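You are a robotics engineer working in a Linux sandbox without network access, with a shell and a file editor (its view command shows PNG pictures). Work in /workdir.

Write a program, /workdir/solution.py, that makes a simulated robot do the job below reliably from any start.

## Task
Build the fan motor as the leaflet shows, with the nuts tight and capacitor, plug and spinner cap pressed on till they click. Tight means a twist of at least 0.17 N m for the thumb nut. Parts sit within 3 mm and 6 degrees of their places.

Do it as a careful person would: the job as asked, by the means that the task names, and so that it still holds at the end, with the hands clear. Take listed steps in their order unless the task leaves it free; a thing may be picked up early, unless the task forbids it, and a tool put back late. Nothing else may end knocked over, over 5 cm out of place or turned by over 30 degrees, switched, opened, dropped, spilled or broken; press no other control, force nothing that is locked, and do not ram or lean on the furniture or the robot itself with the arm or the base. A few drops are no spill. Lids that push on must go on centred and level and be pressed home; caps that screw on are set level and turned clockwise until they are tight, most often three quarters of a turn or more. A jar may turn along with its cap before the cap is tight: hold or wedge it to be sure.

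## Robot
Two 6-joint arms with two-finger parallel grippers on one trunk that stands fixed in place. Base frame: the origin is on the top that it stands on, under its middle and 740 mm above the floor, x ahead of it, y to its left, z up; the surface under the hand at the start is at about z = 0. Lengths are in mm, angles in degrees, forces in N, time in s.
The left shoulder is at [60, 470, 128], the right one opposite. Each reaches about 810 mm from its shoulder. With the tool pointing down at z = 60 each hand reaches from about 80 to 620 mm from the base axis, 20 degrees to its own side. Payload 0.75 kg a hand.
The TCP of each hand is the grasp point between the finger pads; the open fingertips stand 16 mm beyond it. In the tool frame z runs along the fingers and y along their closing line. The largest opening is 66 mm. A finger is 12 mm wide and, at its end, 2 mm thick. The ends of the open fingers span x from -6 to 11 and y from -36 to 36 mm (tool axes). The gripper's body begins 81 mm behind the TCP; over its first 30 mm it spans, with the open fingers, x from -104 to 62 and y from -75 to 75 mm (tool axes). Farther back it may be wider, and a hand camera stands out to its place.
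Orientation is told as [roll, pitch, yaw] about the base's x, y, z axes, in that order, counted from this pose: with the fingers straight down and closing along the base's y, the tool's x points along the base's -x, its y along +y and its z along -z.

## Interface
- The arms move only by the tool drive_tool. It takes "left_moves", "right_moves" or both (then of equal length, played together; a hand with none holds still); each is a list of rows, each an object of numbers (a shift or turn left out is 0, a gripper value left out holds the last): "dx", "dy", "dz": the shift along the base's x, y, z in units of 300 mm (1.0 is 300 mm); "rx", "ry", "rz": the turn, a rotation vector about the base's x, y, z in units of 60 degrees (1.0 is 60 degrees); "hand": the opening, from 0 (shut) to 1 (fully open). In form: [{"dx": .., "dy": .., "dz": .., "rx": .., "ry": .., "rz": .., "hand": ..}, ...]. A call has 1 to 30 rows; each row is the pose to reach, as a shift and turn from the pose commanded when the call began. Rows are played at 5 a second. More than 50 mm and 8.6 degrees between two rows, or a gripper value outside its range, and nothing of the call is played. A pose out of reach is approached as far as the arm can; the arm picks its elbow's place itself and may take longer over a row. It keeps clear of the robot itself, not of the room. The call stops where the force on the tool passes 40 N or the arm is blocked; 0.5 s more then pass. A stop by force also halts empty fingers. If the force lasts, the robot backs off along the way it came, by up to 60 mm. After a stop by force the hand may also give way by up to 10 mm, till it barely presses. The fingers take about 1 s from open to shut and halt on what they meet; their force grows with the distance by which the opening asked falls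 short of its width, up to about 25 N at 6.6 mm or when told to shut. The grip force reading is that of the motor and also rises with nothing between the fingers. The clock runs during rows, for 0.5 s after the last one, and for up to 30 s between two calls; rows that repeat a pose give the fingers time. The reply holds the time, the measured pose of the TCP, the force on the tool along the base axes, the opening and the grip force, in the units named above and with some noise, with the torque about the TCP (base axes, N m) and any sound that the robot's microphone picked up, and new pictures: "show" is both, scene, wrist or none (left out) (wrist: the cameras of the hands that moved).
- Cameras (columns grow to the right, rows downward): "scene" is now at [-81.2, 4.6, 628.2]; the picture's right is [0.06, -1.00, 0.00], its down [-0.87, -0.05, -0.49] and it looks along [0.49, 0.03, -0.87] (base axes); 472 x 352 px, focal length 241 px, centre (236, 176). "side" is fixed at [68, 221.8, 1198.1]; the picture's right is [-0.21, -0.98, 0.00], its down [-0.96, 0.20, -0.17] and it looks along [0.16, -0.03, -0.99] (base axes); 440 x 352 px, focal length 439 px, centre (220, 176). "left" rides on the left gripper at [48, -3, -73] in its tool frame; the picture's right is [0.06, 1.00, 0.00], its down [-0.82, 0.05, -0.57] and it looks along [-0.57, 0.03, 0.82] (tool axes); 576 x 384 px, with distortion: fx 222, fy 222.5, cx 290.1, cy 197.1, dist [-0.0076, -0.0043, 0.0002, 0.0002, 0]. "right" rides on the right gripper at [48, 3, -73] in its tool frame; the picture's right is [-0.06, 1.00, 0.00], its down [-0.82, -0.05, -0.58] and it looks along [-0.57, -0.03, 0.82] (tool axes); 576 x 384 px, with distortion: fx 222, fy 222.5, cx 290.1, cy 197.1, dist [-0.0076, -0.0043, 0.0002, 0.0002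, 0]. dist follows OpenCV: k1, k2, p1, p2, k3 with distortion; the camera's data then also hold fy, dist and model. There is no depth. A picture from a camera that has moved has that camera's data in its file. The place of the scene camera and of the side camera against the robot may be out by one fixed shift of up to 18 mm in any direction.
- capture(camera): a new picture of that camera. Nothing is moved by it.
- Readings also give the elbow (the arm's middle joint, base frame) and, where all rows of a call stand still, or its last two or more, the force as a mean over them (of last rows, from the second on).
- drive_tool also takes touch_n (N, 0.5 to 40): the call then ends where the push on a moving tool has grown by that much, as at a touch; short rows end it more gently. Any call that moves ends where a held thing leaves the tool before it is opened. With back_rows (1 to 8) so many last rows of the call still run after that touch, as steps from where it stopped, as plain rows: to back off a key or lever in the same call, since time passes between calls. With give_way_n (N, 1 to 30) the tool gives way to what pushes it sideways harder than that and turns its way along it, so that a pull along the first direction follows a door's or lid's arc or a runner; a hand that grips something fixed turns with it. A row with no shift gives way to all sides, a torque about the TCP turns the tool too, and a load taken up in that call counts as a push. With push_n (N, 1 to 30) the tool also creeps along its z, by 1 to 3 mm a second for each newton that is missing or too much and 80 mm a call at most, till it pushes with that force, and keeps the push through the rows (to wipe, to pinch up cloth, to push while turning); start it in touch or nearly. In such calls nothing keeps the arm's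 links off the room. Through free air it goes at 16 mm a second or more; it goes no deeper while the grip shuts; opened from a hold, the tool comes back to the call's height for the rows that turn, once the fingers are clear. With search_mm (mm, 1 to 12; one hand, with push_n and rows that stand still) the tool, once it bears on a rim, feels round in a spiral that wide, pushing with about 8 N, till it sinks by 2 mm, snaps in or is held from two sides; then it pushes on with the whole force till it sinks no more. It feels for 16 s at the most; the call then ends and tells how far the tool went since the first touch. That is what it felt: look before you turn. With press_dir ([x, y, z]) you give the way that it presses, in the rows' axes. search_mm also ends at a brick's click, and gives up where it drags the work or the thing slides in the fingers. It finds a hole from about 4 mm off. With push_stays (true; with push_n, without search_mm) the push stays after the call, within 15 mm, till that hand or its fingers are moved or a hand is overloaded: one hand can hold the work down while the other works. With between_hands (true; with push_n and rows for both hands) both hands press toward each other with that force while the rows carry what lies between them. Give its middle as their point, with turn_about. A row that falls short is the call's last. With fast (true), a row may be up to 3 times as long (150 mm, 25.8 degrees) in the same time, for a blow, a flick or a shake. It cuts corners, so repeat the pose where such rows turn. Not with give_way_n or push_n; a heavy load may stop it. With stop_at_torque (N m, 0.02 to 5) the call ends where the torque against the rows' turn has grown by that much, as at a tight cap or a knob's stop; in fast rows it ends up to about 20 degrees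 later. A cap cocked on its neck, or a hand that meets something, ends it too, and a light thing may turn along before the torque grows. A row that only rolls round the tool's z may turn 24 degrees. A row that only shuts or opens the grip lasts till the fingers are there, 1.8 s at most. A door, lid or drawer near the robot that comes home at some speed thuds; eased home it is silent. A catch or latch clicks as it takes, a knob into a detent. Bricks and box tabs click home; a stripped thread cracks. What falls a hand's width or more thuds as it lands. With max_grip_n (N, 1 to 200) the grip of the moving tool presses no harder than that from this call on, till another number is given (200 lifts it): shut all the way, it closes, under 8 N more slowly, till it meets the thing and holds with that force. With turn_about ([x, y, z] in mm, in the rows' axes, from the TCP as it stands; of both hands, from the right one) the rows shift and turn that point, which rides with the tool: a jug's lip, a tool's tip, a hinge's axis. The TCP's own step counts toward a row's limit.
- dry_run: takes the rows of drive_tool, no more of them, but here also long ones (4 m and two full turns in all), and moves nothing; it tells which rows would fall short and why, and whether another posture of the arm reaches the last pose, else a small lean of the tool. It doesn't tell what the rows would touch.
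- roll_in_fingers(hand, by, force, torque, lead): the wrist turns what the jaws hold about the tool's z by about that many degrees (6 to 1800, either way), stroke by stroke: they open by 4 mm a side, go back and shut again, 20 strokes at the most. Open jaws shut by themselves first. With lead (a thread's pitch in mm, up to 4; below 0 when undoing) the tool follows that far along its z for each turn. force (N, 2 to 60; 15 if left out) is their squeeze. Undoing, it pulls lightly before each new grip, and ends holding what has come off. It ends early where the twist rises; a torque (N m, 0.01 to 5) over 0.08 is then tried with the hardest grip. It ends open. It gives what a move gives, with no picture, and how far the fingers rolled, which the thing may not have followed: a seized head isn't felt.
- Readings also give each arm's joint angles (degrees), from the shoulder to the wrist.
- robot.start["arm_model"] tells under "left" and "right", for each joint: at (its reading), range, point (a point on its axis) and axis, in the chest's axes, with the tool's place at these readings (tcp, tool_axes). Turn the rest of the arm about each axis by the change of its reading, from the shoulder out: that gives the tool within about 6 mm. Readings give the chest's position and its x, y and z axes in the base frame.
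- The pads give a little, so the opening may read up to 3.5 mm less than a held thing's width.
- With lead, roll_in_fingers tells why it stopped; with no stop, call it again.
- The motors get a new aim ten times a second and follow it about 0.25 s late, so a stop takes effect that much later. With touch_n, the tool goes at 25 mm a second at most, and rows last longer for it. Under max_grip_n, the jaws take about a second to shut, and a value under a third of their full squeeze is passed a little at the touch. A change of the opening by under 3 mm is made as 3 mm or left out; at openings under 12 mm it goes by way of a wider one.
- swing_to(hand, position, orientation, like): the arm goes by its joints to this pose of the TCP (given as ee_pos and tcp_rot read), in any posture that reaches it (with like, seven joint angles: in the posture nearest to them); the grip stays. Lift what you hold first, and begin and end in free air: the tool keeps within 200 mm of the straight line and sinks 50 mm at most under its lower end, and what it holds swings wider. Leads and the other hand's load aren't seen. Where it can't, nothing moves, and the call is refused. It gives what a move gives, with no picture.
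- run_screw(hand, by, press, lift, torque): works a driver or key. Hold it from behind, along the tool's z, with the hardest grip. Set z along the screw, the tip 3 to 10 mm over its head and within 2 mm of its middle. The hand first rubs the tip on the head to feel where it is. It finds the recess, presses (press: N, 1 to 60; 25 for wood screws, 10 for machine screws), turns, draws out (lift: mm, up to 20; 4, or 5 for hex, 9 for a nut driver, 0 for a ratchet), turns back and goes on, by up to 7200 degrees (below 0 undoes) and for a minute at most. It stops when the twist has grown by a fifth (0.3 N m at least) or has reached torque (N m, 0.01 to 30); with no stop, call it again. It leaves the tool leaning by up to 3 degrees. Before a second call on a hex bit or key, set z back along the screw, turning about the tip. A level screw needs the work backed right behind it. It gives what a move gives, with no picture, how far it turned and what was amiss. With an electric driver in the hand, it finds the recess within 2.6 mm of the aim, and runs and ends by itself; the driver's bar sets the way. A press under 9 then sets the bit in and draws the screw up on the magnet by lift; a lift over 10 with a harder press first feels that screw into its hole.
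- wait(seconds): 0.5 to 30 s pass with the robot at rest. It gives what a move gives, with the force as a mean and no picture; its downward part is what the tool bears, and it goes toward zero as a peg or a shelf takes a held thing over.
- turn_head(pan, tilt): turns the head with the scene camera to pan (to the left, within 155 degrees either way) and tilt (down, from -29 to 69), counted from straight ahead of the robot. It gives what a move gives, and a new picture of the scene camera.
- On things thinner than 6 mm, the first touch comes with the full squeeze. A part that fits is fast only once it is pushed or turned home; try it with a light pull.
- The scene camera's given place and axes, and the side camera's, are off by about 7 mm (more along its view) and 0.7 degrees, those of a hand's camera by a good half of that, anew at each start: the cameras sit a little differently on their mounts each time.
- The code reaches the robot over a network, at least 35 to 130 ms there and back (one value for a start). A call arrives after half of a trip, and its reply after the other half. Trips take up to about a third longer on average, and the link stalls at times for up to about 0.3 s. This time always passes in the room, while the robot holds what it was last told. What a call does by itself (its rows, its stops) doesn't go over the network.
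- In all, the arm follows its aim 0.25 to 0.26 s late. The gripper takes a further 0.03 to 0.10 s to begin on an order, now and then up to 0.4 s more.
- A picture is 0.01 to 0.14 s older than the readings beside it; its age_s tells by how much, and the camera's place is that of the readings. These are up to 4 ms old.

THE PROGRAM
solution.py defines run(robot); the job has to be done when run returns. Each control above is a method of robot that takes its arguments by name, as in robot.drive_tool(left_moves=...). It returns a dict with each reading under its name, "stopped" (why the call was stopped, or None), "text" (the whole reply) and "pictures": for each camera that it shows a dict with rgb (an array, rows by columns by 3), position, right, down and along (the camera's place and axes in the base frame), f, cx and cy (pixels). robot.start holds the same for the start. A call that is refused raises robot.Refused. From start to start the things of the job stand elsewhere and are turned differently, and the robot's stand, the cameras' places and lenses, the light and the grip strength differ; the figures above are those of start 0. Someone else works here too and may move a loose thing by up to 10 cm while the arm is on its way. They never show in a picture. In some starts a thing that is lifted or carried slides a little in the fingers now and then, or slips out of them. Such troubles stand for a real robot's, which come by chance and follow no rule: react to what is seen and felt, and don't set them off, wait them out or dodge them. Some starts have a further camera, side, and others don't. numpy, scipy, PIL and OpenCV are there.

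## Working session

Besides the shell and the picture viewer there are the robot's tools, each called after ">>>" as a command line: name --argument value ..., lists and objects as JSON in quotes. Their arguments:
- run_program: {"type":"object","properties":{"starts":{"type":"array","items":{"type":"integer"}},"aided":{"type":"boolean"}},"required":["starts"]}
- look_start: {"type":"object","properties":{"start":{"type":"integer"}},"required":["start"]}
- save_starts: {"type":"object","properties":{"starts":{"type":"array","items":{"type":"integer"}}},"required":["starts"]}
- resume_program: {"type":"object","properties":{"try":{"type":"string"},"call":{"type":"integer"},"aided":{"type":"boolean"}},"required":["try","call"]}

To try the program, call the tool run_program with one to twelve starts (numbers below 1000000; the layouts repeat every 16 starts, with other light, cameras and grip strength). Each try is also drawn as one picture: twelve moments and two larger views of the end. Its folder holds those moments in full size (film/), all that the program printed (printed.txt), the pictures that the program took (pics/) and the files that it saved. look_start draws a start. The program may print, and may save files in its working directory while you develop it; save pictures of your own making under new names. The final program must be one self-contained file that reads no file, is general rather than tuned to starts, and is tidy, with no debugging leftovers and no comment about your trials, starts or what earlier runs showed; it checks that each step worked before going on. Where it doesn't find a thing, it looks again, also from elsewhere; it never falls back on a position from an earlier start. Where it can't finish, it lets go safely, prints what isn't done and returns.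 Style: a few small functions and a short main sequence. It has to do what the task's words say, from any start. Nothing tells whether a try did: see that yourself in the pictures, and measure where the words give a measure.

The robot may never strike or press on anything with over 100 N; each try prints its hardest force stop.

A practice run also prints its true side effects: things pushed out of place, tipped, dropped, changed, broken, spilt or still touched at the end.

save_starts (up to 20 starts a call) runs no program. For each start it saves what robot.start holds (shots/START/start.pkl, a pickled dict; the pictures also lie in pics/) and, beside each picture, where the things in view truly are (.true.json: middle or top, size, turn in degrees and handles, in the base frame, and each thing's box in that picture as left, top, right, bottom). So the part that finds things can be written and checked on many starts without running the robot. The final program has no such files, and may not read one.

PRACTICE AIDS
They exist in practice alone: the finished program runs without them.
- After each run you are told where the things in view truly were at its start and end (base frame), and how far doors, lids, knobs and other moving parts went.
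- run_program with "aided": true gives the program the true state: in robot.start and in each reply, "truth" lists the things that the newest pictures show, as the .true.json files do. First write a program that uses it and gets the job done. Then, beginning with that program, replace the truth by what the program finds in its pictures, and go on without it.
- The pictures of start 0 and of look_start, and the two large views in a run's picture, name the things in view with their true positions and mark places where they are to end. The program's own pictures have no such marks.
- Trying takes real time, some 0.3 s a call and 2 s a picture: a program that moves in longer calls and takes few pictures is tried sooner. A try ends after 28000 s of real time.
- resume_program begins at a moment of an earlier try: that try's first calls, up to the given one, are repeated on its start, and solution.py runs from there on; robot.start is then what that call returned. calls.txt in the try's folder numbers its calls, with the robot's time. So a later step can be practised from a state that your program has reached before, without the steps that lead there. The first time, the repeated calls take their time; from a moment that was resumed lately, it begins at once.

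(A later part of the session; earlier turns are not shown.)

View /workdir/view/m.png

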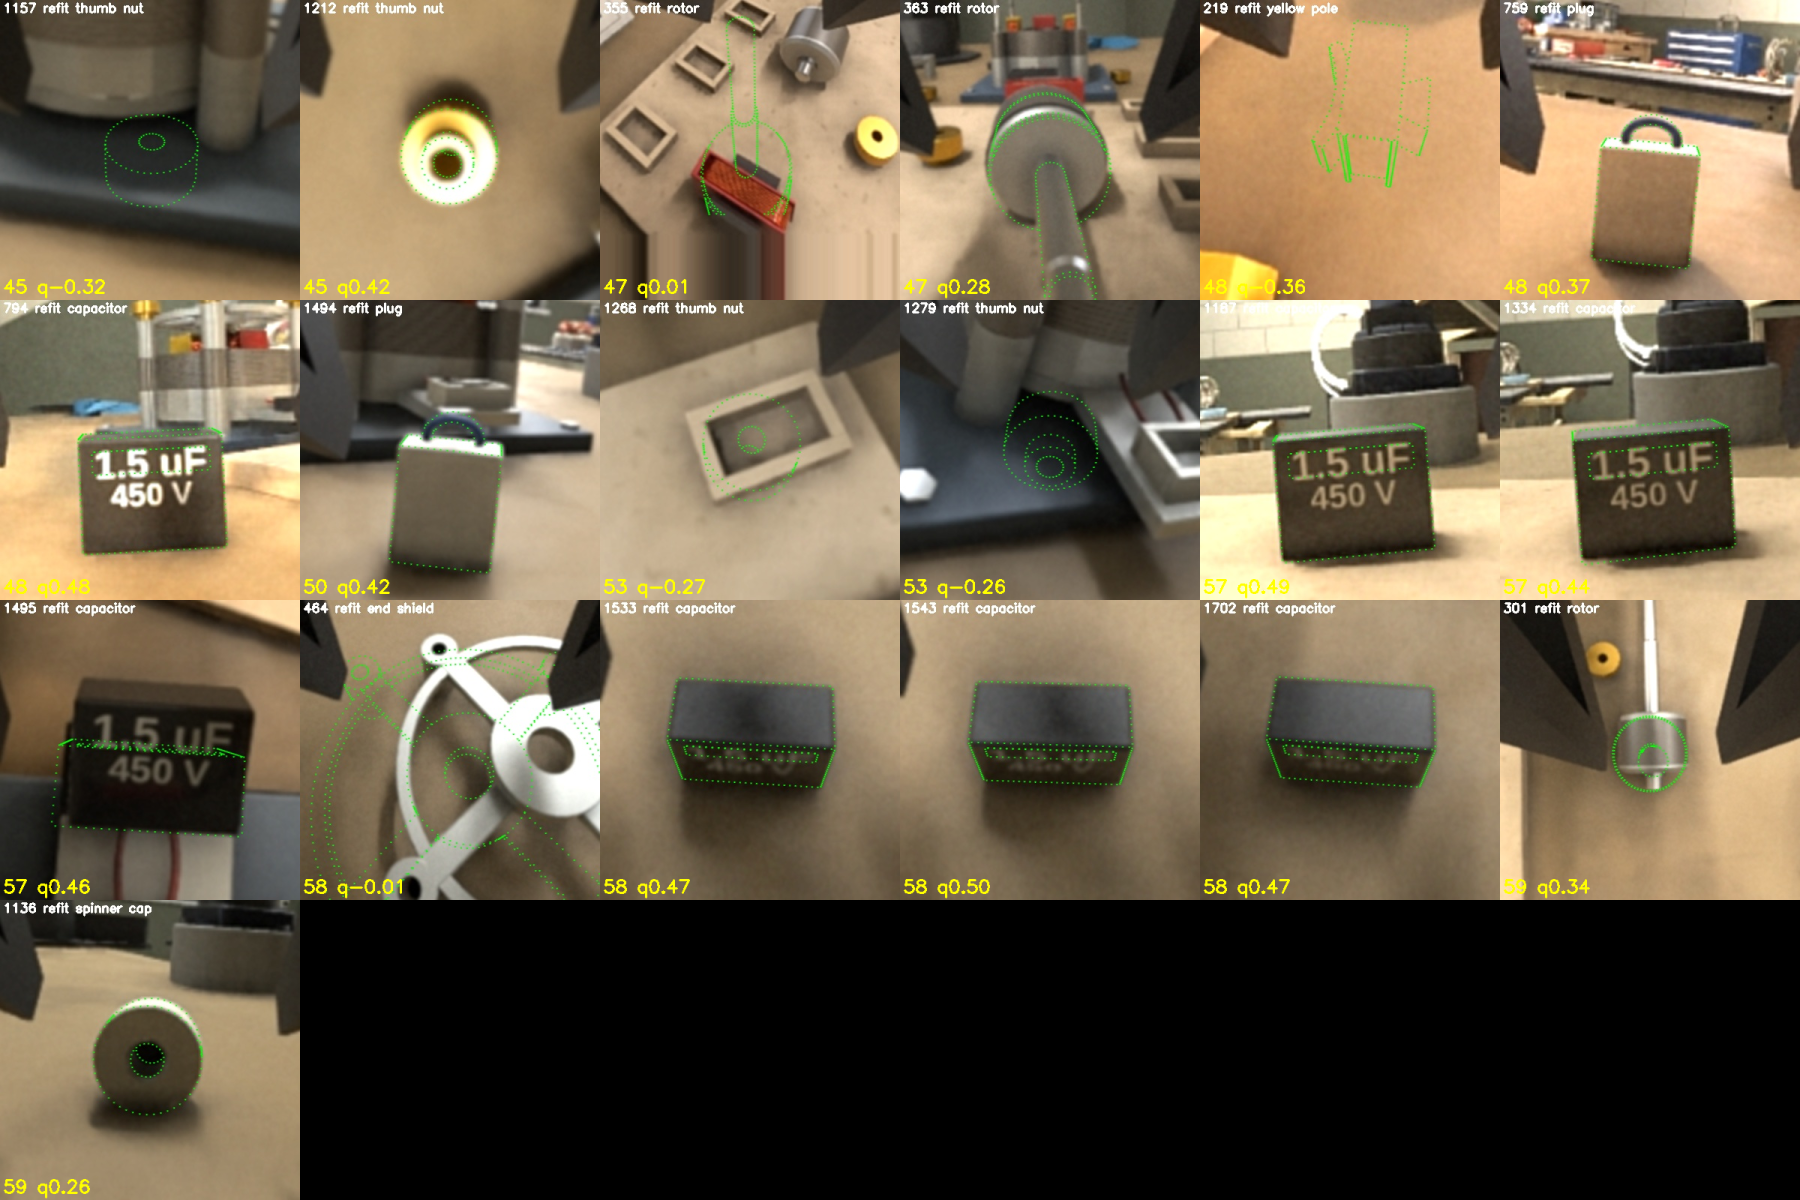

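```bash
cd /workdir; ls; wc -l src/*.py; cat tools/mk.sh; cat exp/e11.py; cat src/a_*.py src/b_*.py
```

```text
dev.txt
exp
pics
runs
shots
solution.py
src
src_old1
src_old2
src_old3
src_old4
src_old5
src_old6
src_old7
start0
tools
view
   105 src/a_geom.py
   186 src/b_solid.py
   146 src/c_models.py
   187 src/d_arm.py
   245 src/e_view.py
   241 src/f_find.py
    68 src/g_calibrate.py
   163 src/h_plan.py
   178 src/i_bench.py
   206 src/j_handle.py
   127 src/k_build.py
   176 src/l_finish.py
  2028 total
#!/bin/bash
# usage: mk.sh exp/e4.py
cd /workdir; cat src/*.py tools/devlog.py $1 > solution.py

def run(robot):
    r = Logged(robot); bench = Bench(r, [s.kind for s in STEPS]); t = _time.process_time(); bad = []
    persist(bench, Bench.take_inventory)
    for p in bench.loose: log(p.kind.name, p.middle, 'q %.2f' % p.quality, 'tilt %.0f' % angle_between(p.at[:3, 2], Z))
    for n, step in enumerate(STEPS):
        log('STEP', n, step.kind.name, 'cpu %.0f' % (_time.process_time() - t)); checkpoint(bench, f's{n}')
        try:
            if n in (0, 17): persist(bench, prepare, n, tries=3)
            persist(bench, build, step, tries=6)
        except Unfinished as e:
            log('UNFINISHED', e); bad.append(n)
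            if n in (0, 1, 6, 9): break
        except Exception:
            log('CRASH', _tb.format_exc()); bad.append(-n)
            if n in (0, 1, 6, 9): break
        if r.t > 3500: bad.append('late'); break
    persist(bench, clear_away)
    log('END', bad); print('step', n, 'bad', bad, 'cpu %.0f' % (_time.process_time() - t))
"""Builds the fan motor of the leaflet.

Parts are found by fitting solid models to the pictures of the hand cameras. The motor's base, which is
fixed, is the reference that corrects what the arms read. Poses are 4 x 4 matrices, lengths in mm.
"""
import collections
import itertools

import cv2
import numpy as np
from scipy.spatial import ConvexHull
from scipy.spatial.transform import Rotation


class Unfinished(Exception):
    """The job can't go on; the message says why."""


class Mishap(Exception):
    """A step went wrong in a way that allows another try. If a part went missing, the spot is where it last was."""

    def __init__(self, message, spot=None):
        super().__init__(message)
        self.spot = spot


# ---------------------------------------------------------------- poses

X, Y, Z = np.eye(3)


def turn(axis, degrees):
    """The pose that turns about an axis through the origin."""
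    return pose(cv2.Rodrigues(np.radians(degrees) * np.asarray(axis, float))[0])


def shift(x=0.0, y=0.0, z=0.0):
    return pose(position=(x, y, z))


def pose(rotation=np.eye(3), position=(0, 0, 0)):
    """One pose, or a stack of them."""
    result = np.zeros(np.broadcast_shapes(np.shape(rotation)[:-2], np.shape(position)[:-1]) + (4, 4))
    result[..., :3, :3], result[..., :3, 3], result[..., 3, 3] = rotation, position, 1
    return result


def inverse(p):
    return pose(p[:3, :3].T, -p[:3, :3].T @ p[:3, 3])


def apply(p, points):
    """Points moved by a pose, or by each pose of a stack."""
    moved = np.asarray(points) @ np.swapaxes(p[..., :3, :3], -1, -2)
    return moved + (p[..., None, :3, 3] if moved.ndim == p.ndim > 2 else p[..., :3, 3])


def unit(v):
    return v / (np.linalg.norm(v, axis=-1, keepdims=True) + 1e-12)


def nudged(p, step):
    """The pose shifted by step[:3] and turned about its own origin by step[3:] (radians), in the outer axes."""
    return pose(cv2.Rodrigues(np.array(step[3:], float))[0] @ p[:3, :3], p[:3, 3] + step[:3])


def difference(a, b):
    """The step that nudges pose b to pose a."""
    return np.r_[a[:3, 3] - b[:3, 3], Rotation.from_matrix(a[:3, :3] @ b[:3, :3].T).as_rotvec()]


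def twist(points, axes, at):
    """How a pose at a place moves for a turn about each of these axes."""
    return np.r_[np.cross(axes, at - points).T, axes.T]


def angle_between(a, b):
    return np.degrees(np.arccos(np.clip(unit(a) @ unit(b), -1, 1)))


def stiffness(mm, degrees, axes=np.eye(4), lever=(0, 0, 0)):
    """The information matrix of a pose that is known to so many mm and degrees, along each of these axes or all.
    The lever leads from the pose's origin to the point that this is said of."""
    both = np.kron(np.eye(2), axes[:3, :3])
    both[3:, :3] = np.cross(lever, axes[:3, :3].T).T
    return both * np.r_[np.ones(3) * mm, np.radians(np.ones(3) * degrees)] ** -2.0 @ both.T


def aimed(eye, target):
    """A pose at the eye with its z toward the target."""
    along = unit(target - eye)
    right = unit(np.cross(along, np.eye(3)[np.abs(along).argmin()]))
    return pose(np.c_[right, np.cross(along, right), along], eye)


def spread_directions(count):
    z = (np.arange(count) + 0.5) * 2 / count - 1
    angle = np.arange(count) * np.pi * (3 - np.sqrt(5))
    return np.c_[np.c_[np.cos(angle), np.sin(angle)] * np.sqrt(1 - z * z)[:, None], z]


def onto(a, b):
    """The shortest turn that brings one direction onto another."""
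    axis = np.cross(a, b)
    return turn(unit(axis) if np.linalg.norm(axis) > 1e-6 else aimed(0 * a, a)[:3, 0], angle_between(a, b))

# ---------------------------------------------------------------- solid models

# Lightness, blueness and purpleness against the table's colour (see View.colours), then how widely each varies.
COLOURS = {
    'table': (-0.05, -0.01, 0.0, 0.35, 0.045, 0.022),
    'wood': (0.16, 0.03, 0.01, 0.25, 0.04, 0.022),
    'grey': (0.18, 0.24, 0.0, 0.33, 0.05, 0.022),
    'steel': (-0.06, 0.2, 0.01, 0.4, 0.1, 0.022),
    'plate': (-0.27, 0.4, 0.0, 0.33, 0.06, 0.025),
    'white': (0.43, 0.22, 0.0, 0.29, 0.07, 0.022),
    'black': (-0.7, 0.22, 0.02, 0.46, 0.08, 0.027),
    'iron': (-0.55, 0.1, 0.02, 0.4, 0.1, 0.027),
    'brass': (-0.3, -0.49, -0.2, 0.55, 0.23, 0.08),
    'yellow': (-0.05, -0.56, -0.33, 0.45, 0.19, 0.1),
    'red': (-0.25, -0.27, 0.59, 0.46, 0.12, 0.14),
    'copper': (-0.6, -0.69, 0.32, 0.4, 0.21, 0.12),
    'blue': (-0.1, 0.77, -0.2, 0.3, 0.1, 0.12),
}
PAINT = {name: number for number, name in enumerate(COLOURS)}
DIRECTIONS = spread_directions(140)
SKETCH = 64
RANDOM = np.random.default_rng(0)


def loft(loops, paint):
    """A skin over closed loops of equal length (anticlockwise, from below outward and up), with a paint per band."""
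    loops = np.array(loops, float)
    return [(loops, [paint] * (len(loops) - 1) if isinstance(paint, str) else paint)]


def ring(radius, z, n=24):
    a = 2 * np.pi * (np.arange(n) + 0.5) / n
    return np.c_[np.c_[np.cos(a), np.sin(a)] * radius / np.cos(np.pi / n), np.full(n, z)]


def lathe(profile, paint, n=24):
    return loft([ring(r, z, n) for r, z in profile], paint)


def tube(inner, outer, z0, z1, paint, n=24):
    return lathe([(inner, z0), (outer, z0), (outer, z1), (inner, z1)] + ([(inner, z0)] if inner else []), paint, n)


def wall(inner, outer, z0, z1, paint):
    """An upright wall between two outlines."""
    return loft([np.c_[o, np.full(len(o), z)] for o, z in
                 ((inner, z0), (outer, z0), (outer, z1), (inner, z1), (inner, z0))], paint)


def prism(outline, z0, z1, paint):
    middle = np.tile(np.mean(outline, axis=0), (len(outline), 1))
    return wall(middle, outline, z0, z1, paint)


def strip(outer, inner, z0, z1, paint):
    """An upright wall between two open lines that run anticlockwise."""
    loops = np.array([((*i, z0), (*i, z1), (*o, z1), (*o, z0)) for o, i in zip(outer, inner)], float)
    return loft([0 * loops[0] + loops[0].mean(axis=0), *loops, 0 * loops[-1] + loops[-1].mean(axis=0)], paint)


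def rectangle(x0, x1, y0, y1):
    return np.array([(x0, y0), (x1, y0), (x1, y1), (x0, y1)], float)


def box(x0, x1, y0, y1, z0, z1, paint):
    return prism(rectangle(x0, x1, y0, y1), z0, z1, paint)


def placed(skins, *poses):
    return [(apply(p, loops), paints) for p in poses for loops, paints in skins]


def cast(points, triangles, camera):
    """For the ray from a camera to each point: the point's distance over that of the first triangle met (0 if
    there is none), and which triangle that is."""
    ratio, which = np.zeros(len(points)), np.zeros(len(points), int)
    rays, corners = apply(inverse(camera), points), apply(inverse(camera), triangles)
    if not len(corners) or not len(points):
        return ratio, which
    spots, flat = rays[:, :2] / rays[:, 2:].clip(1), corners[..., :2] / corners[..., 2:].clip(1)
    low, high = flat.min(axis=1), flat.max(axis=1)
    a, b, c = corners.transpose(1, 0, 2)
    weights = np.stack([np.cross(b, c), np.cross(c, a), np.cross(a, b)])
    weights /= np.sum(weights[0] * a, axis=1)[:, None]
    count = int(np.sqrt(len(points) / 70)) + 1
    for column in np.array_split(np.argsort(spots[:, 0]), count):
        for tile in np.array_split(column[np.argsort(spots[column, 1])], count):
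            near = np.flatnonzero(np.all((high >= spots[tile].min(axis=0)) & (low <= spots[tile].max(axis=0)), axis=1))
            if len(near):
                share = weights[:, near] @ rays[tile].T
                met = share.sum(axis=0) * (share.min(axis=0) > -1e-6)
                ratio[tile], which[tile] = met.max(axis=0), near[met.argmax(axis=0)]
    return ratio, which


def hidden(points, triangles, camera):
    return (cast(points, triangles, camera)[0] - 1) * np.linalg.norm(points - camera[:3, 3], axis=1) > 0.6


class Solid:
    """The painted triangles of a thing, and points along its edges, about so many mm apart."""

    def __init__(self, skins, spacing=1.5):
        triangles, edges, paints = [], [], []
        for loops, names in skins:
            a, d = loops[:-1], loops[1:]
            b, c = np.roll(a, -1, axis=1), np.roll(d, -1, axis=1)
            paint = np.repeat([[PAINT[name]] for name in names], loops.shape[1], axis=1)
            triangles += [np.stack(t, axis=2).reshape(-1, 3, 3) for t in ((a, b, c), (a, c, d))]
            paints += [paint.ravel()] * 2
            face = np.dstack([unit(np.cross(c - a, d - b)), paint])
            edges.append(np.dstack([d, a, face, np.roll(face, 1, axis=1)]).reshape(-1, 14))
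            first = 0 if np.allclose(loops[0], loops[-1]) else 1
            edges.append(np.dstack([a, b, face, np.roll(face, 1, axis=0)])[first:].reshape(-1, 14))
        triangles = np.concatenate(triangles)
        areas = np.cross(triangles[:, 1] - triangles[:, 0], triangles[:, 2] - triangles[:, 0]) / 2
        real = np.linalg.norm(areas, axis=1) > 1e-3
        self.triangles, self.areas, self.paints = triangles[real], areas[real], np.concatenate(paints)[real]
        self.corners = np.unique(self.triangles.reshape(-1, 3).round(3), axis=0)
        self.middle = (self.corners.min(axis=0) + self.corners.max(axis=0)) / 2
        self.radius = np.linalg.norm(self.corners - self.middle, axis=1).max()
        self.sample_edges(np.concatenate(edges), spacing)
        self.sketches = {}

    def sample_edges(self, edges, spacing):
        """Each edge is given as its two ends, then the normal and paint of the face to its left and to its right."""
        length = np.linalg.norm(edges[:, 3:6] - edges[:, :3], axis=1)
        bend = np.sum(edges[:, 6:9] * edges[:, 10:13], axis=1)
        repainted = edges[:, 9] != edges[:, 13]
        faced = np.minimum(np.abs(edges[:, 6:9]).sum(1), np.abs(edges[:, 10:13]).sum(1)) > 0.5
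        counts = np.rint(length / spacing).clip(1).astype(int) * ((length > 0.2) & faced & ((bend < 0.9995) | repainted))
        which = np.repeat(np.arange(len(edges)), counts)
        along = np.concatenate([(np.arange(n) + 0.5) / n for n in counts if n])[:, None]
        edges = edges[which]
        self.points = edges[:, :3] * (1 - along) + edges[:, 3:6] * along
        self.tangents = (edges[:, 3:6] - edges[:, :3]) / counts[which, None]
        self.sides = np.stack([edges[:, 6:9], edges[:, 10:13]], axis=1)
        self.side_paints = edges[:, [9, 13]].astype(int)
        self.sharp = ((bend < 0.8) | repainted)[which]

    def front(self, at, eye):
        """Which triangles face the eye when the solid lies at this pose."""
        return np.sum(self.areas * (apply(inverse(at), eye) - self.triangles[:, 0]), axis=1) > 1e-3

    def facing(self, at, eye):
        return apply(at, self.triangles[self.front(at, eye)])

    def outline(self, at, camera, others=()):
        """The edge points that make lines in a camera's picture, and the paints to their left and right (-1 for
        whatever lies behind). Others are pairs of solid and pose that may hide it."""
        eye = camera[:3, 3]
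        front = np.einsum('nij,nj->ni', self.sides, apply(inverse(at), eye) - self.points) > 0
        index = np.flatnonzero((front[:, 0] != front[:, 1]) | (self.sharp & front[:, 0]))
        cover = np.concatenate([solid.facing(where, eye) for solid, where in [(self, at), *others]])
        index = index[~hidden(apply(at, self.points[index]), cover, camera)]
        return index, np.where(front, self.side_paints, -1)[index]

    def scatter(self, weights, count):
        """Points on the triangles, as many on each as its weight asks, and the triangle of each."""
        which = evenly(weights, count)
        return np.einsum('ni,nij->nj', RANDOM.dirichlet([1, 1, 1], count), self.triangles[which]), which

    def sketch(self, direction):
        """What shows from one of the DIRECTIONS: points on edges, their tangents, points on faces, the paints of
        these, then the length of the edges and the area of the faces."""
        if direction not in self.sketches:
            toward = DIRECTIONS[direction]
            camera = aimed(self.middle + toward * (150 + self.radius), self.middle)
            index, paints = self.outline(np.eye(4), camera)
            lengths = np.linalg.norm(np.cross(self.tangents[index], toward), axis=1)
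            lengths *= np.where(paints[:, 0] == paints[:, 1], 0.5, 1)
            index = index[evenly(lengths, SKETCH)]
            areas = (self.areas @ toward).clip(0)
            spots, which = self.scatter(areas, 3 * SKETCH)
            seen = ~hidden(spots, self.facing(np.eye(4), camera[:3, 3]), camera)
            kept = evenly(seen, SKETCH)
            self.sketches[direction] = (np.float32([self.points[index], self.tangents[index], spots[kept]]),
                                        self.paints[which[kept]], (lengths.sum(), areas.sum() * seen.mean()))
        return self.sketches[direction]


def evenly(weights, count):
    """So many indices, each about as often as its weight asks."""
    total = np.cumsum(weights)
    return np.searchsorted(total, (np.arange(count) + 0.5) / count * total[-1])
```

```bash
cd /workdir; cat src/d_arm.py src/k_build.py
```

```text
# ---------------------------------------------------------------- arms

UPPER_ARM, FOREARM, WRIST_TO_TCP = np.array([59.55, 0, 300]), 300.0, 199.7
JOINT_RANGES = np.array([(-170, 170), (-100, 67), (16, 174), (-150, 150), (10, 123), (-172, 172)])
# Degrees that each joint sags for a mm of lever of the elbow, the wrist, the tool and a load of 1 kg, and degrees
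# that it trails unloaded.
SAG = np.array([(0, 0, 0, 0), (7, 14, 11, 20), (0, 11, 3, 11), (0, 0, 21, 50), (0, 0, 21, 50), (0, 0, 0, 0)]) / 1e4
FRICTION = np.array([0.18, 0.42, 0.25, 0.18, 0.2, 0.25])
SHOULDER = np.eye(6)[1]
FINGERS_DOWN = pose(np.diag([-1.0, 1, -1]))


def read_pose(reply, side):
    angles = Rotation.from_euler('xyz', reply[side + '_tcp_rot'], degrees=True)
    return pose(angles.as_matrix(), reply[side + '_ee_pos']) @ FINGERS_DOWN


def camera_pose(picture):
    u, _, v = np.linalg.svd(np.transpose([picture['right'], picture['down'], picture['along']]))
    return pose(u @ v, picture['position'])


class Arm:
    """One arm. Its joints sag under their commands and trail them as they move, so the commands lead by as much."""

    def __init__(self, robot, side):
        self.robot, self.side, self.sign = robot, side, 1 if side == 'left' else -1
        self.shoulder = np.add(robot.start['arm_model'][side]['point'][1], robot.start['chest position']).round()
        self.offsets, self.white, self.clicked = np.zeros(6), None, False
        self.load, self.held_gap, self.fetched_from, self.shunned = None, 0, None, []
        self.note(robot.start)
        self.lead = self.lead_for(self.joints, 0)
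        self.mount = inverse(self.tool) @ camera_pose(robot.start['pictures'][side])

    def note(self, reply):
        self.reply = reply
        self.joints = self.solve(read_pose(reply, self.side))[0] + self.offsets
        self.gap = reply[self.side + '_finger_gap']
        self.push = reply[self.side + '_ft_force'][2]
        self.clicked |= any(sound in reply.get('heard', '') for sound in ('click', 'snap'))

    @property
    def tool(self):
        return self.chain(self.joints)[0]

    def chain(self, joints):
        """The tool's pose at these joint angles, and a point and a direction of each joint's axis."""
        axes = (-self.sign * Z, Y, Y, -self.sign * X, Y, -self.sign * X)
        links = (0 * X, UPPER_ARM, FOREARM * X, 0 * X, 0 * X, WRIST_TO_TCP * X)
        frame, points, directions = shift(*self.shoulder), [], []
        for angle, axis, link in zip(joints - np.array([0, 0, 90, 0, 0, 0]), axes, links):
            points.append(frame[:3, 3])
            directions.append(frame[:3, :3] @ axis)
            frame = frame @ turn(axis, angle) @ shift(*link)
        return frame @ turn(Y, 90), np.array(points), np.array(directions)

    def solve(self, tools):
        """The joint angles for one tool pose or a stack of them, and how many degrees of range each has to spare."""
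        x, y, z = np.moveaxis(tools[..., :3, 3] - WRIST_TO_TCP * tools[..., :3, 2] - self.shoulder, -1, 0)
        upper, kink = np.linalg.norm(UPPER_ARM), np.arctan2(UPPER_ARM[0], UPPER_ARM[2])
        bend = np.arccos(np.clip((x * x + y * y + z * z - upper ** 2 - FOREARM ** 2) / (2 * upper * FOREARM), -1, 1))
        lean = np.arctan2(np.hypot(x, y), z) - np.arctan2(FOREARM * np.sin(bend), upper + FOREARM * np.cos(bend))
        heading = np.arctan2(y, x)
        forearm = Rotation.from_euler('yz', np.stack([lean + bend - np.pi / 2, heading], -1).reshape(-1, 2))
        m = np.swapaxes(forearm.as_matrix(), 1, 2).reshape(tools[..., :3, :3].shape) @ tools[..., :3, :3]
        joints = np.degrees(np.stack([
            -self.sign * heading, lean - kink, bend + kink, -self.sign * np.arctan2(m[..., 1, 2], -m[..., 2, 2]),
            np.arccos(m[..., 0, 2].clip(-1, 1)), -self.sign * np.arctan2(m[..., 0, 1], -m[..., 0, 0])], -1))
        return joints, np.minimum(joints - JOINT_RANGES[:, 0], JOINT_RANGES[:, 1] - joints).min(axis=-1)

    def line(self, goal, joints):
        """Joint angles along the straight line to a tool pose, from where these joint angles put the tool."""
        start = self.chain(joints)[0]
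        step = difference(goal, start)
        count = int(max(np.linalg.norm(step[:3]) / 20, np.degrees(np.linalg.norm(step[3:])) / 8)) + 1
        path = self.solve(np.array([nudged(start, step * n / count) for n in range(1, count + 1)]))[0]
        return list(np.unwrap(np.r_[[joints], path], period=360, axis=0)[1:])

    def lead_for(self, joints, ways):
        """How far the command lies from these joint angles while each joint moves up (1) or down (-1) or rests (0)."""
        tool, pivots, axes = self.chain(joints)
        load, mass = (apply(tool, self.load.middle), self.load.kind.mass) if self.load else (tool[:3, 3], 0)
        levers = np.cross(axes[:, None], np.array([pivots[2], pivots[3], tool[:3, 3], load]) - pivots[:, None]) @ -Z
        sag = (SAG * levers) @ [1, 1, 1, mass]
        return ways * (FRICTION + 0.45 * np.abs(sag)) - sag

    def within_friction(self, factor):
        return self.lead.clip(self.lead_for(self.joints, -factor), self.lead_for(self.joints, factor))

    def commands(self, path, speed):
        """Joint commands that take the joints along a path at up to so many mm a second, and the way that each
        joint moves last. The first command only takes up the friction."""
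        result, ways = [], np.zeros(6)
        for last, joints in zip([self.joints, *path], path):
            turned = np.where(np.abs(joints - last) > 0.05, np.sign(joints - last), ways)
            if not result or np.any(turned != ways):
                result.append(last + self.lead_for(last, 0.7 * turned))
            ways, gone = turned, difference(self.chain(joints)[0], self.chain(last)[0])
            count = int(max(np.linalg.norm(gone[:3]) / (speed / 5), np.degrees(np.linalg.norm(gone[3:])) / 7.5)) + 1
            result += list(np.linspace(result[-1], joints + self.lead_for(joints, ways), count + 1)[1:])
        return result, ways

    def send(self, commands, opening=None, **options):
        """One call that plays joint commands, or none; tells whether it was stopped."""
        poses = [self.chain(joints - self.offsets)[0] for joints in [self.joints + self.lead, *commands]]
        steps = [difference(goal, poses[0]) / np.repeat([300, np.pi / 3], 3) for goal in poses[1:]]
        rows = [dict(zip(('dx', 'dy', 'dz', 'rx', 'ry', 'rz'), step.tolist())) for step in steps] or [{}, {}]
        if opening is not None:
            rows = [dict(row, hand=min(opening / 66, 1)) for row in rows]
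        command = commands[-1] if len(commands) else self.joints + self.lead
        try:
            self.note(self.robot.drive_tool(**{self.side + '_moves': rows}, **options))
        except self.robot.Refused as refusal:
            raise Mishap(f'a move was refused ({refusal})')
        self.lead, stopped = command - self.joints, self.reply['stopped']
        if stopped:
            self.lead = self.lead_for(self.joints, -0.7 * SHOULDER) * ('the measured one' not in stopped)
        if self.load and self.gap < self.held_gap - 3:
            load, self.load = self.load, None
            raise Mishap(f'the {load.kind.name} slipped out of the fingers', apply(self.tool, load.middle))
        return bool(stopped)

    def drive(self, path, speed=200, touching=False, show='none', **options):
        """Takes the joints along a path and tells whether they were stopped. A move through free air also shows how
        far the commands truly lead."""
        (commands, ways), chunk = self.commands(path, speed), 22
        if 'touch_n' in options:
            self.send([commands.pop(0)])
        commands += commands[-1:] * (show != 'none')
        for first in range(0, len(commands), chunk):
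            if self.send(commands[first:first + chunk], show=show if first + chunk >= len(commands) else 'none', **options):
                return True
        if not touching:
            self.lead += np.where(ways, 0.6 * (self.lead_for(self.joints, ways) - self.lead), 0)
            self.lead = self.within_friction(1.4)
        return False

    def move(self, goal, **options):
        """A straight line to a tool pose."""
        return self.drive(self.line(goal, self.joints), **options)

    def touch(self, goal, force=10, speed=25):
        """A straight line to a tool pose that ends where the hand bears on something; tells whether it does."""
        return self.move(goal, touching=True, touch_n=force, speed=speed)

    def feel(self, goal):
        """Like touch, but a touch only counts if it comes twice in one place, as friction feels much the same."""
        for _ in range(4):
            before = self.tool
            if not self.touch(goal):
                return False
            if np.linalg.norm((self.tool - before)[:3, 3]) < 2.5:
                break
        return True

    def roll(self, angle, speed=115, **options):
        """Turns the last joint alone to an angle, at so many degrees a second; tells whether it was stopped."""
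        start = self.joints + self.within_friction(1)
        return self.send(np.linspace(start, np.r_[start[:5], angle], int(abs(angle - start[5]) / (speed / 5)) + 2), **options)

    def grip(self, opening, **options):
        self.send([], opening, **options)

    def trim(self, goal, point, tolerance, tries=3):
        """Works off what friction leaves of the way to a tool pose, as seen at a point in the tool's axes. Small
        errors go by the shoulder and the wrist alone, whose moves scatter least."""
        used, scale = [1, 3, 4, 5], np.array([1, 1, 1, 50])
        for number in range(tries):
            tool, pivots, axes = self.chain(self.joints)
            here = apply(tool, point)
            slopes = twist(pivots, axes, here)[[0, 1, 2, 5]][:, used] * scale[:, None]
            step = np.linalg.solve(slopes, np.r_[apply(goal, point) - here, difference(goal, tool)[5]] * scale)
            sizes = np.abs(step) * np.linalg.norm(slopes, axis=0)
            needed = sizes > np.maximum(tolerance * (1 + number / 4), [1, 0, 0, 0])
            log('    trim off', apply(goal, point) - here, 'tilt', difference(goal, tool)[3:] * 57.3, 'lead', self.lead - self.lead_for(self.joints, 0), 'push', self.push)
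            if not needed.any():
                return
            if sizes[1:3].max() > 2.5:
                self.move(goal, speed=40)
            else:
                self.drive([self.joints + np.degrees(step * needed) @ np.eye(6)[used]])

    def dipped(self, joints, mm):
        """The joint angles at which a turn of the shoulder alone has lowered the tool by so many mm."""
        return joints + SHOULDER * np.degrees(mm / np.linalg.norm((self.chain(joints)[0][:3, 3] - self.shoulder)[:2]))


# ---------------------------------------------------------------- bringing a part to its place

# A step gives the part, its place on the base, the built-in part that guides it, how far above its place it meets
# rims, below what height it counts as in, and how far the hand may lean.
Step = collections.namedtuple('Step', 'kind place guide rims slack lean', defaults=(3, 15))
STEPS = [
    Step(BEARING, shift(z=24.1), None, [4], 5.5, 0),
    Step(YOKE, shift(z=40.1), None, [67.9]),
    *[Step(kind, turn(Z, angle) @ shift(32.6, 0, 28.6), YOKE, [37.5, 26.1], lean=8)
      for kind, angle in ((RED_POLE, 90), (RED_POLE, 270), (YELLOW_POLE, 0), (YELLOW_POLE, 180))],
    Step(ROTOR, shift(z=24.1), BEARING, [42, 28.8, 9], 4.5),
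    Step(SPACER, shift(z=70.1), ROTOR, [96, 46.6]),
    Step(BEARING, shift(z=84.1), ROTOR, [82, 32.6]),
    Step(SHIELD, shift(z=66.1), None, [41.9], 2),
    *[Step(NUT, quarter @ shift(STUD, STUD, 97.2), None, [10.8], 7.5, 8) for quarter in QUARTERS],
    Step(PLUG, shift(0, 85, 24.1), None, [9], 7.5, 8),
    Step(CAPACITOR, shift(0, -85, 24.1), None, [8.5], 7, 8),
    Step(COLLAR, shift(z=116.7), None, [49.4]),
    Step(IMPELLER, shift(z=126.7), None, [39.4]),
    Step(CAP, shift(z=154.2), None, [11.9], 7, 8),
]
# Where to try a part, along the tool's x and y from where its place is seen. The camera is least sure along x.
PECKS = ((0, 0), (-1.1, 0), (1.1, 0), (-0.5, 0.8), (-0.5, -0.8), (-2, 0), (0, 0), (2, 0), (0.5, 1.2), (0.5, -1.2))


def drift(bench, view):
    """The small move that takes the motor from where it is kept to where this view shows it."""
    base = bench.fixed[BASE]
    others = [(kind, at) for kind, at in view.hand + bench.near(base[:3, 3]) if kind is not BASE]
    fitted = fit(BASE, [view], base, stiffness(0.7, 0.18, lever=view.at[:3, 3] - base[:3, 3]), others)
    log('   base share %.2f len %.0f' % (fitted.share, fitted.length), difference(fitted.at, base) * DEG)
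    dump(view, [(BASE, fitted.at)], 'base', others)
    return fitted.at @ inverse(base)


def beside(bench, part, view, moved):
    """What may hide a built-in part in a view that shows the motor moved by so much."""
    return view.hand + [(kind, moved @ at) for kind, at in bench.near(part.middle, part)]


def place_of(bench, step):
    """Where a step's part belongs, going by how its guide sits."""
    guide = next((part for part in bench.built if part.kind is step.guide), None)
    if not guide:
        return bench.fixed[BASE] @ step.place
    nominal = bench.fixed[BASE] @ next(other.place for other in STEPS if other.kind is step.guide)
    leaning = onto(Z, guide.at[:3, 2]) if step.guide is ROTOR else np.eye(4)
    foot = np.r_[guide.at[:2, 3], nominal[2, 3]]
    return shift(*foot) @ leaning @ shift(*-nominal[:3, 3]) @ bench.fixed[BASE] @ step.place


def over(arm, place, height):
    """The tool's pose that has the part in the hand so far above a place."""
    return place @ shift(z=height) @ inverse(arm.load.at)


def height_over(arm, place):
    return (inverse(place) @ arm.tool @ arm.load.at)[2, 3]


def sight(bench, step, view):
    """Measures the hold, the motor and the guide in one view, and gives the step's place as that view has it."""
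    check_hold(bench, bench.left, view)
    moved = drift(bench, view)
    for guide in [part for part in bench.built if part.kind is step.guide is not BEARING]:
        seen = fit(guide.kind, [view], moved @ guide.at, stiffness(0.3, 0.4), beside(bench, guide, view, moved))
        log('   guide', guide.kind.name, 'share %.2f len %.0f' % (seen.share, seen.length), difference(seen.at, moved @ guide.at) * DEG, 'lean %.1f' % angle_between(seen.at[:3, 2], moved[:3, 2]), off_truth(apply(seen.at, guide.kind.middle)))
        dump(view, [(guide.kind, seen.at)], 'guide', beside(bench, guide, view, moved))
        guide.at = inverse(moved) @ seen.at
    return moved @ place_of(bench, step)


def aim(bench, step):
    """Brings the part in the left hand over its place, turned as suits the arm best, and gives that place."""
    arm, place, height = bench.left, place_of(bench, step), max(step.rims[0], 78 * (step.kind is SHIELD)) + 12
    tools = place @ step.kind.alike @ inverse(arm.load.at)
    spare = arm.solve(shift(z=height + 3) @ tools)[1]
    awkward = costs(arm, tools, arm.gap + 8, bench.relief()).clip(0, 50) + (10 - spare).clip(0) / 5 + 20 * tools[:, 2, 2]
    arm.load.at = arm.load.at @ inverse(step.kind.alike[awkward.argmin()])
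    for _ in range(3):
        goal = over(arm, place, height)
        place = sight(bench, step, bench.look(arm, goal))
        if np.linalg.norm((over(arm, place, height) - goal)[:3, 3]) < 2:
            break
    return place


def dip(arm, place, rim):
    """Lowers the part in the hand a little past a rim by the shoulder alone, whose moves scatter least and press
    lightly. Tells whether the part got past."""
    ready = arm.chain(arm.dipped(arm.solve(over(arm, place, rim))[0], -3))[0]
    if not arm.feel(ready):
        arm.trim(ready, arm.load.at[:3, 3], 0.45)
        log('  over rim', rim, off_place(arm, place))
        arm.drive([arm.dipped(arm.joints, height_over(arm, place) - rim + 7)], 10, True)
    log('  dipped', rim, off_place(arm, place))
    return height_over(arm, place) < rim - 2


def sink(arm, place, slack):
    """Lowers the part in the hand along its guide, till it is in or stops twice in one place."""
    last = np.inf
    while slack < height_over(arm, place) < last - 1.5:
        aside, last = (inverse(place) @ arm.tool @ arm.load.at)[:2, 3], height_over(arm, place)
        arm.touch(over(arm, place @ shift(*aside * 0.6), -6), 8, 15)
        log('  sunk', off_place(arm, place))


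def lower(bench, step):
    """Lowers the part in the left hand to its place, as far as it goes once it is past the rims, and gives that
    place. Where it bears on a rim, it is lifted and tried again a little aside."""
    arm, place, rims = bench.left, aim(bench, step), step.rims
    for peck in PECKS:
        aside = shift(*arm.tool[:2, :2] @ peck) @ place
        if all(dip(arm, aside, rim) for rim in rims):
            sink(arm, aside, step.slack)
        height = height_over(arm, place)
        rims = [rim for rim in step.rims if rim < height + 5]
        log(' PECK', step.kind.name, peck, 'height %.1f' % height, 'IN' if height < step.slack or not rims else 'blocked %.1f' % (height - rims[0]))
        if height < step.slack or not rims:
            return place
        arm.move(shift(z=max(rims[0] - height, 0) + 7) @ arm.tool, speed=30, show='wrist')
        place = sight(bench, step, seen_by(arm))
    arm.move(shift(z=step.rims[0] + 15 - height_over(arm, place)) @ arm.tool, speed=40)
    raise Mishap(f'the {step.kind.name} would not go in')
```

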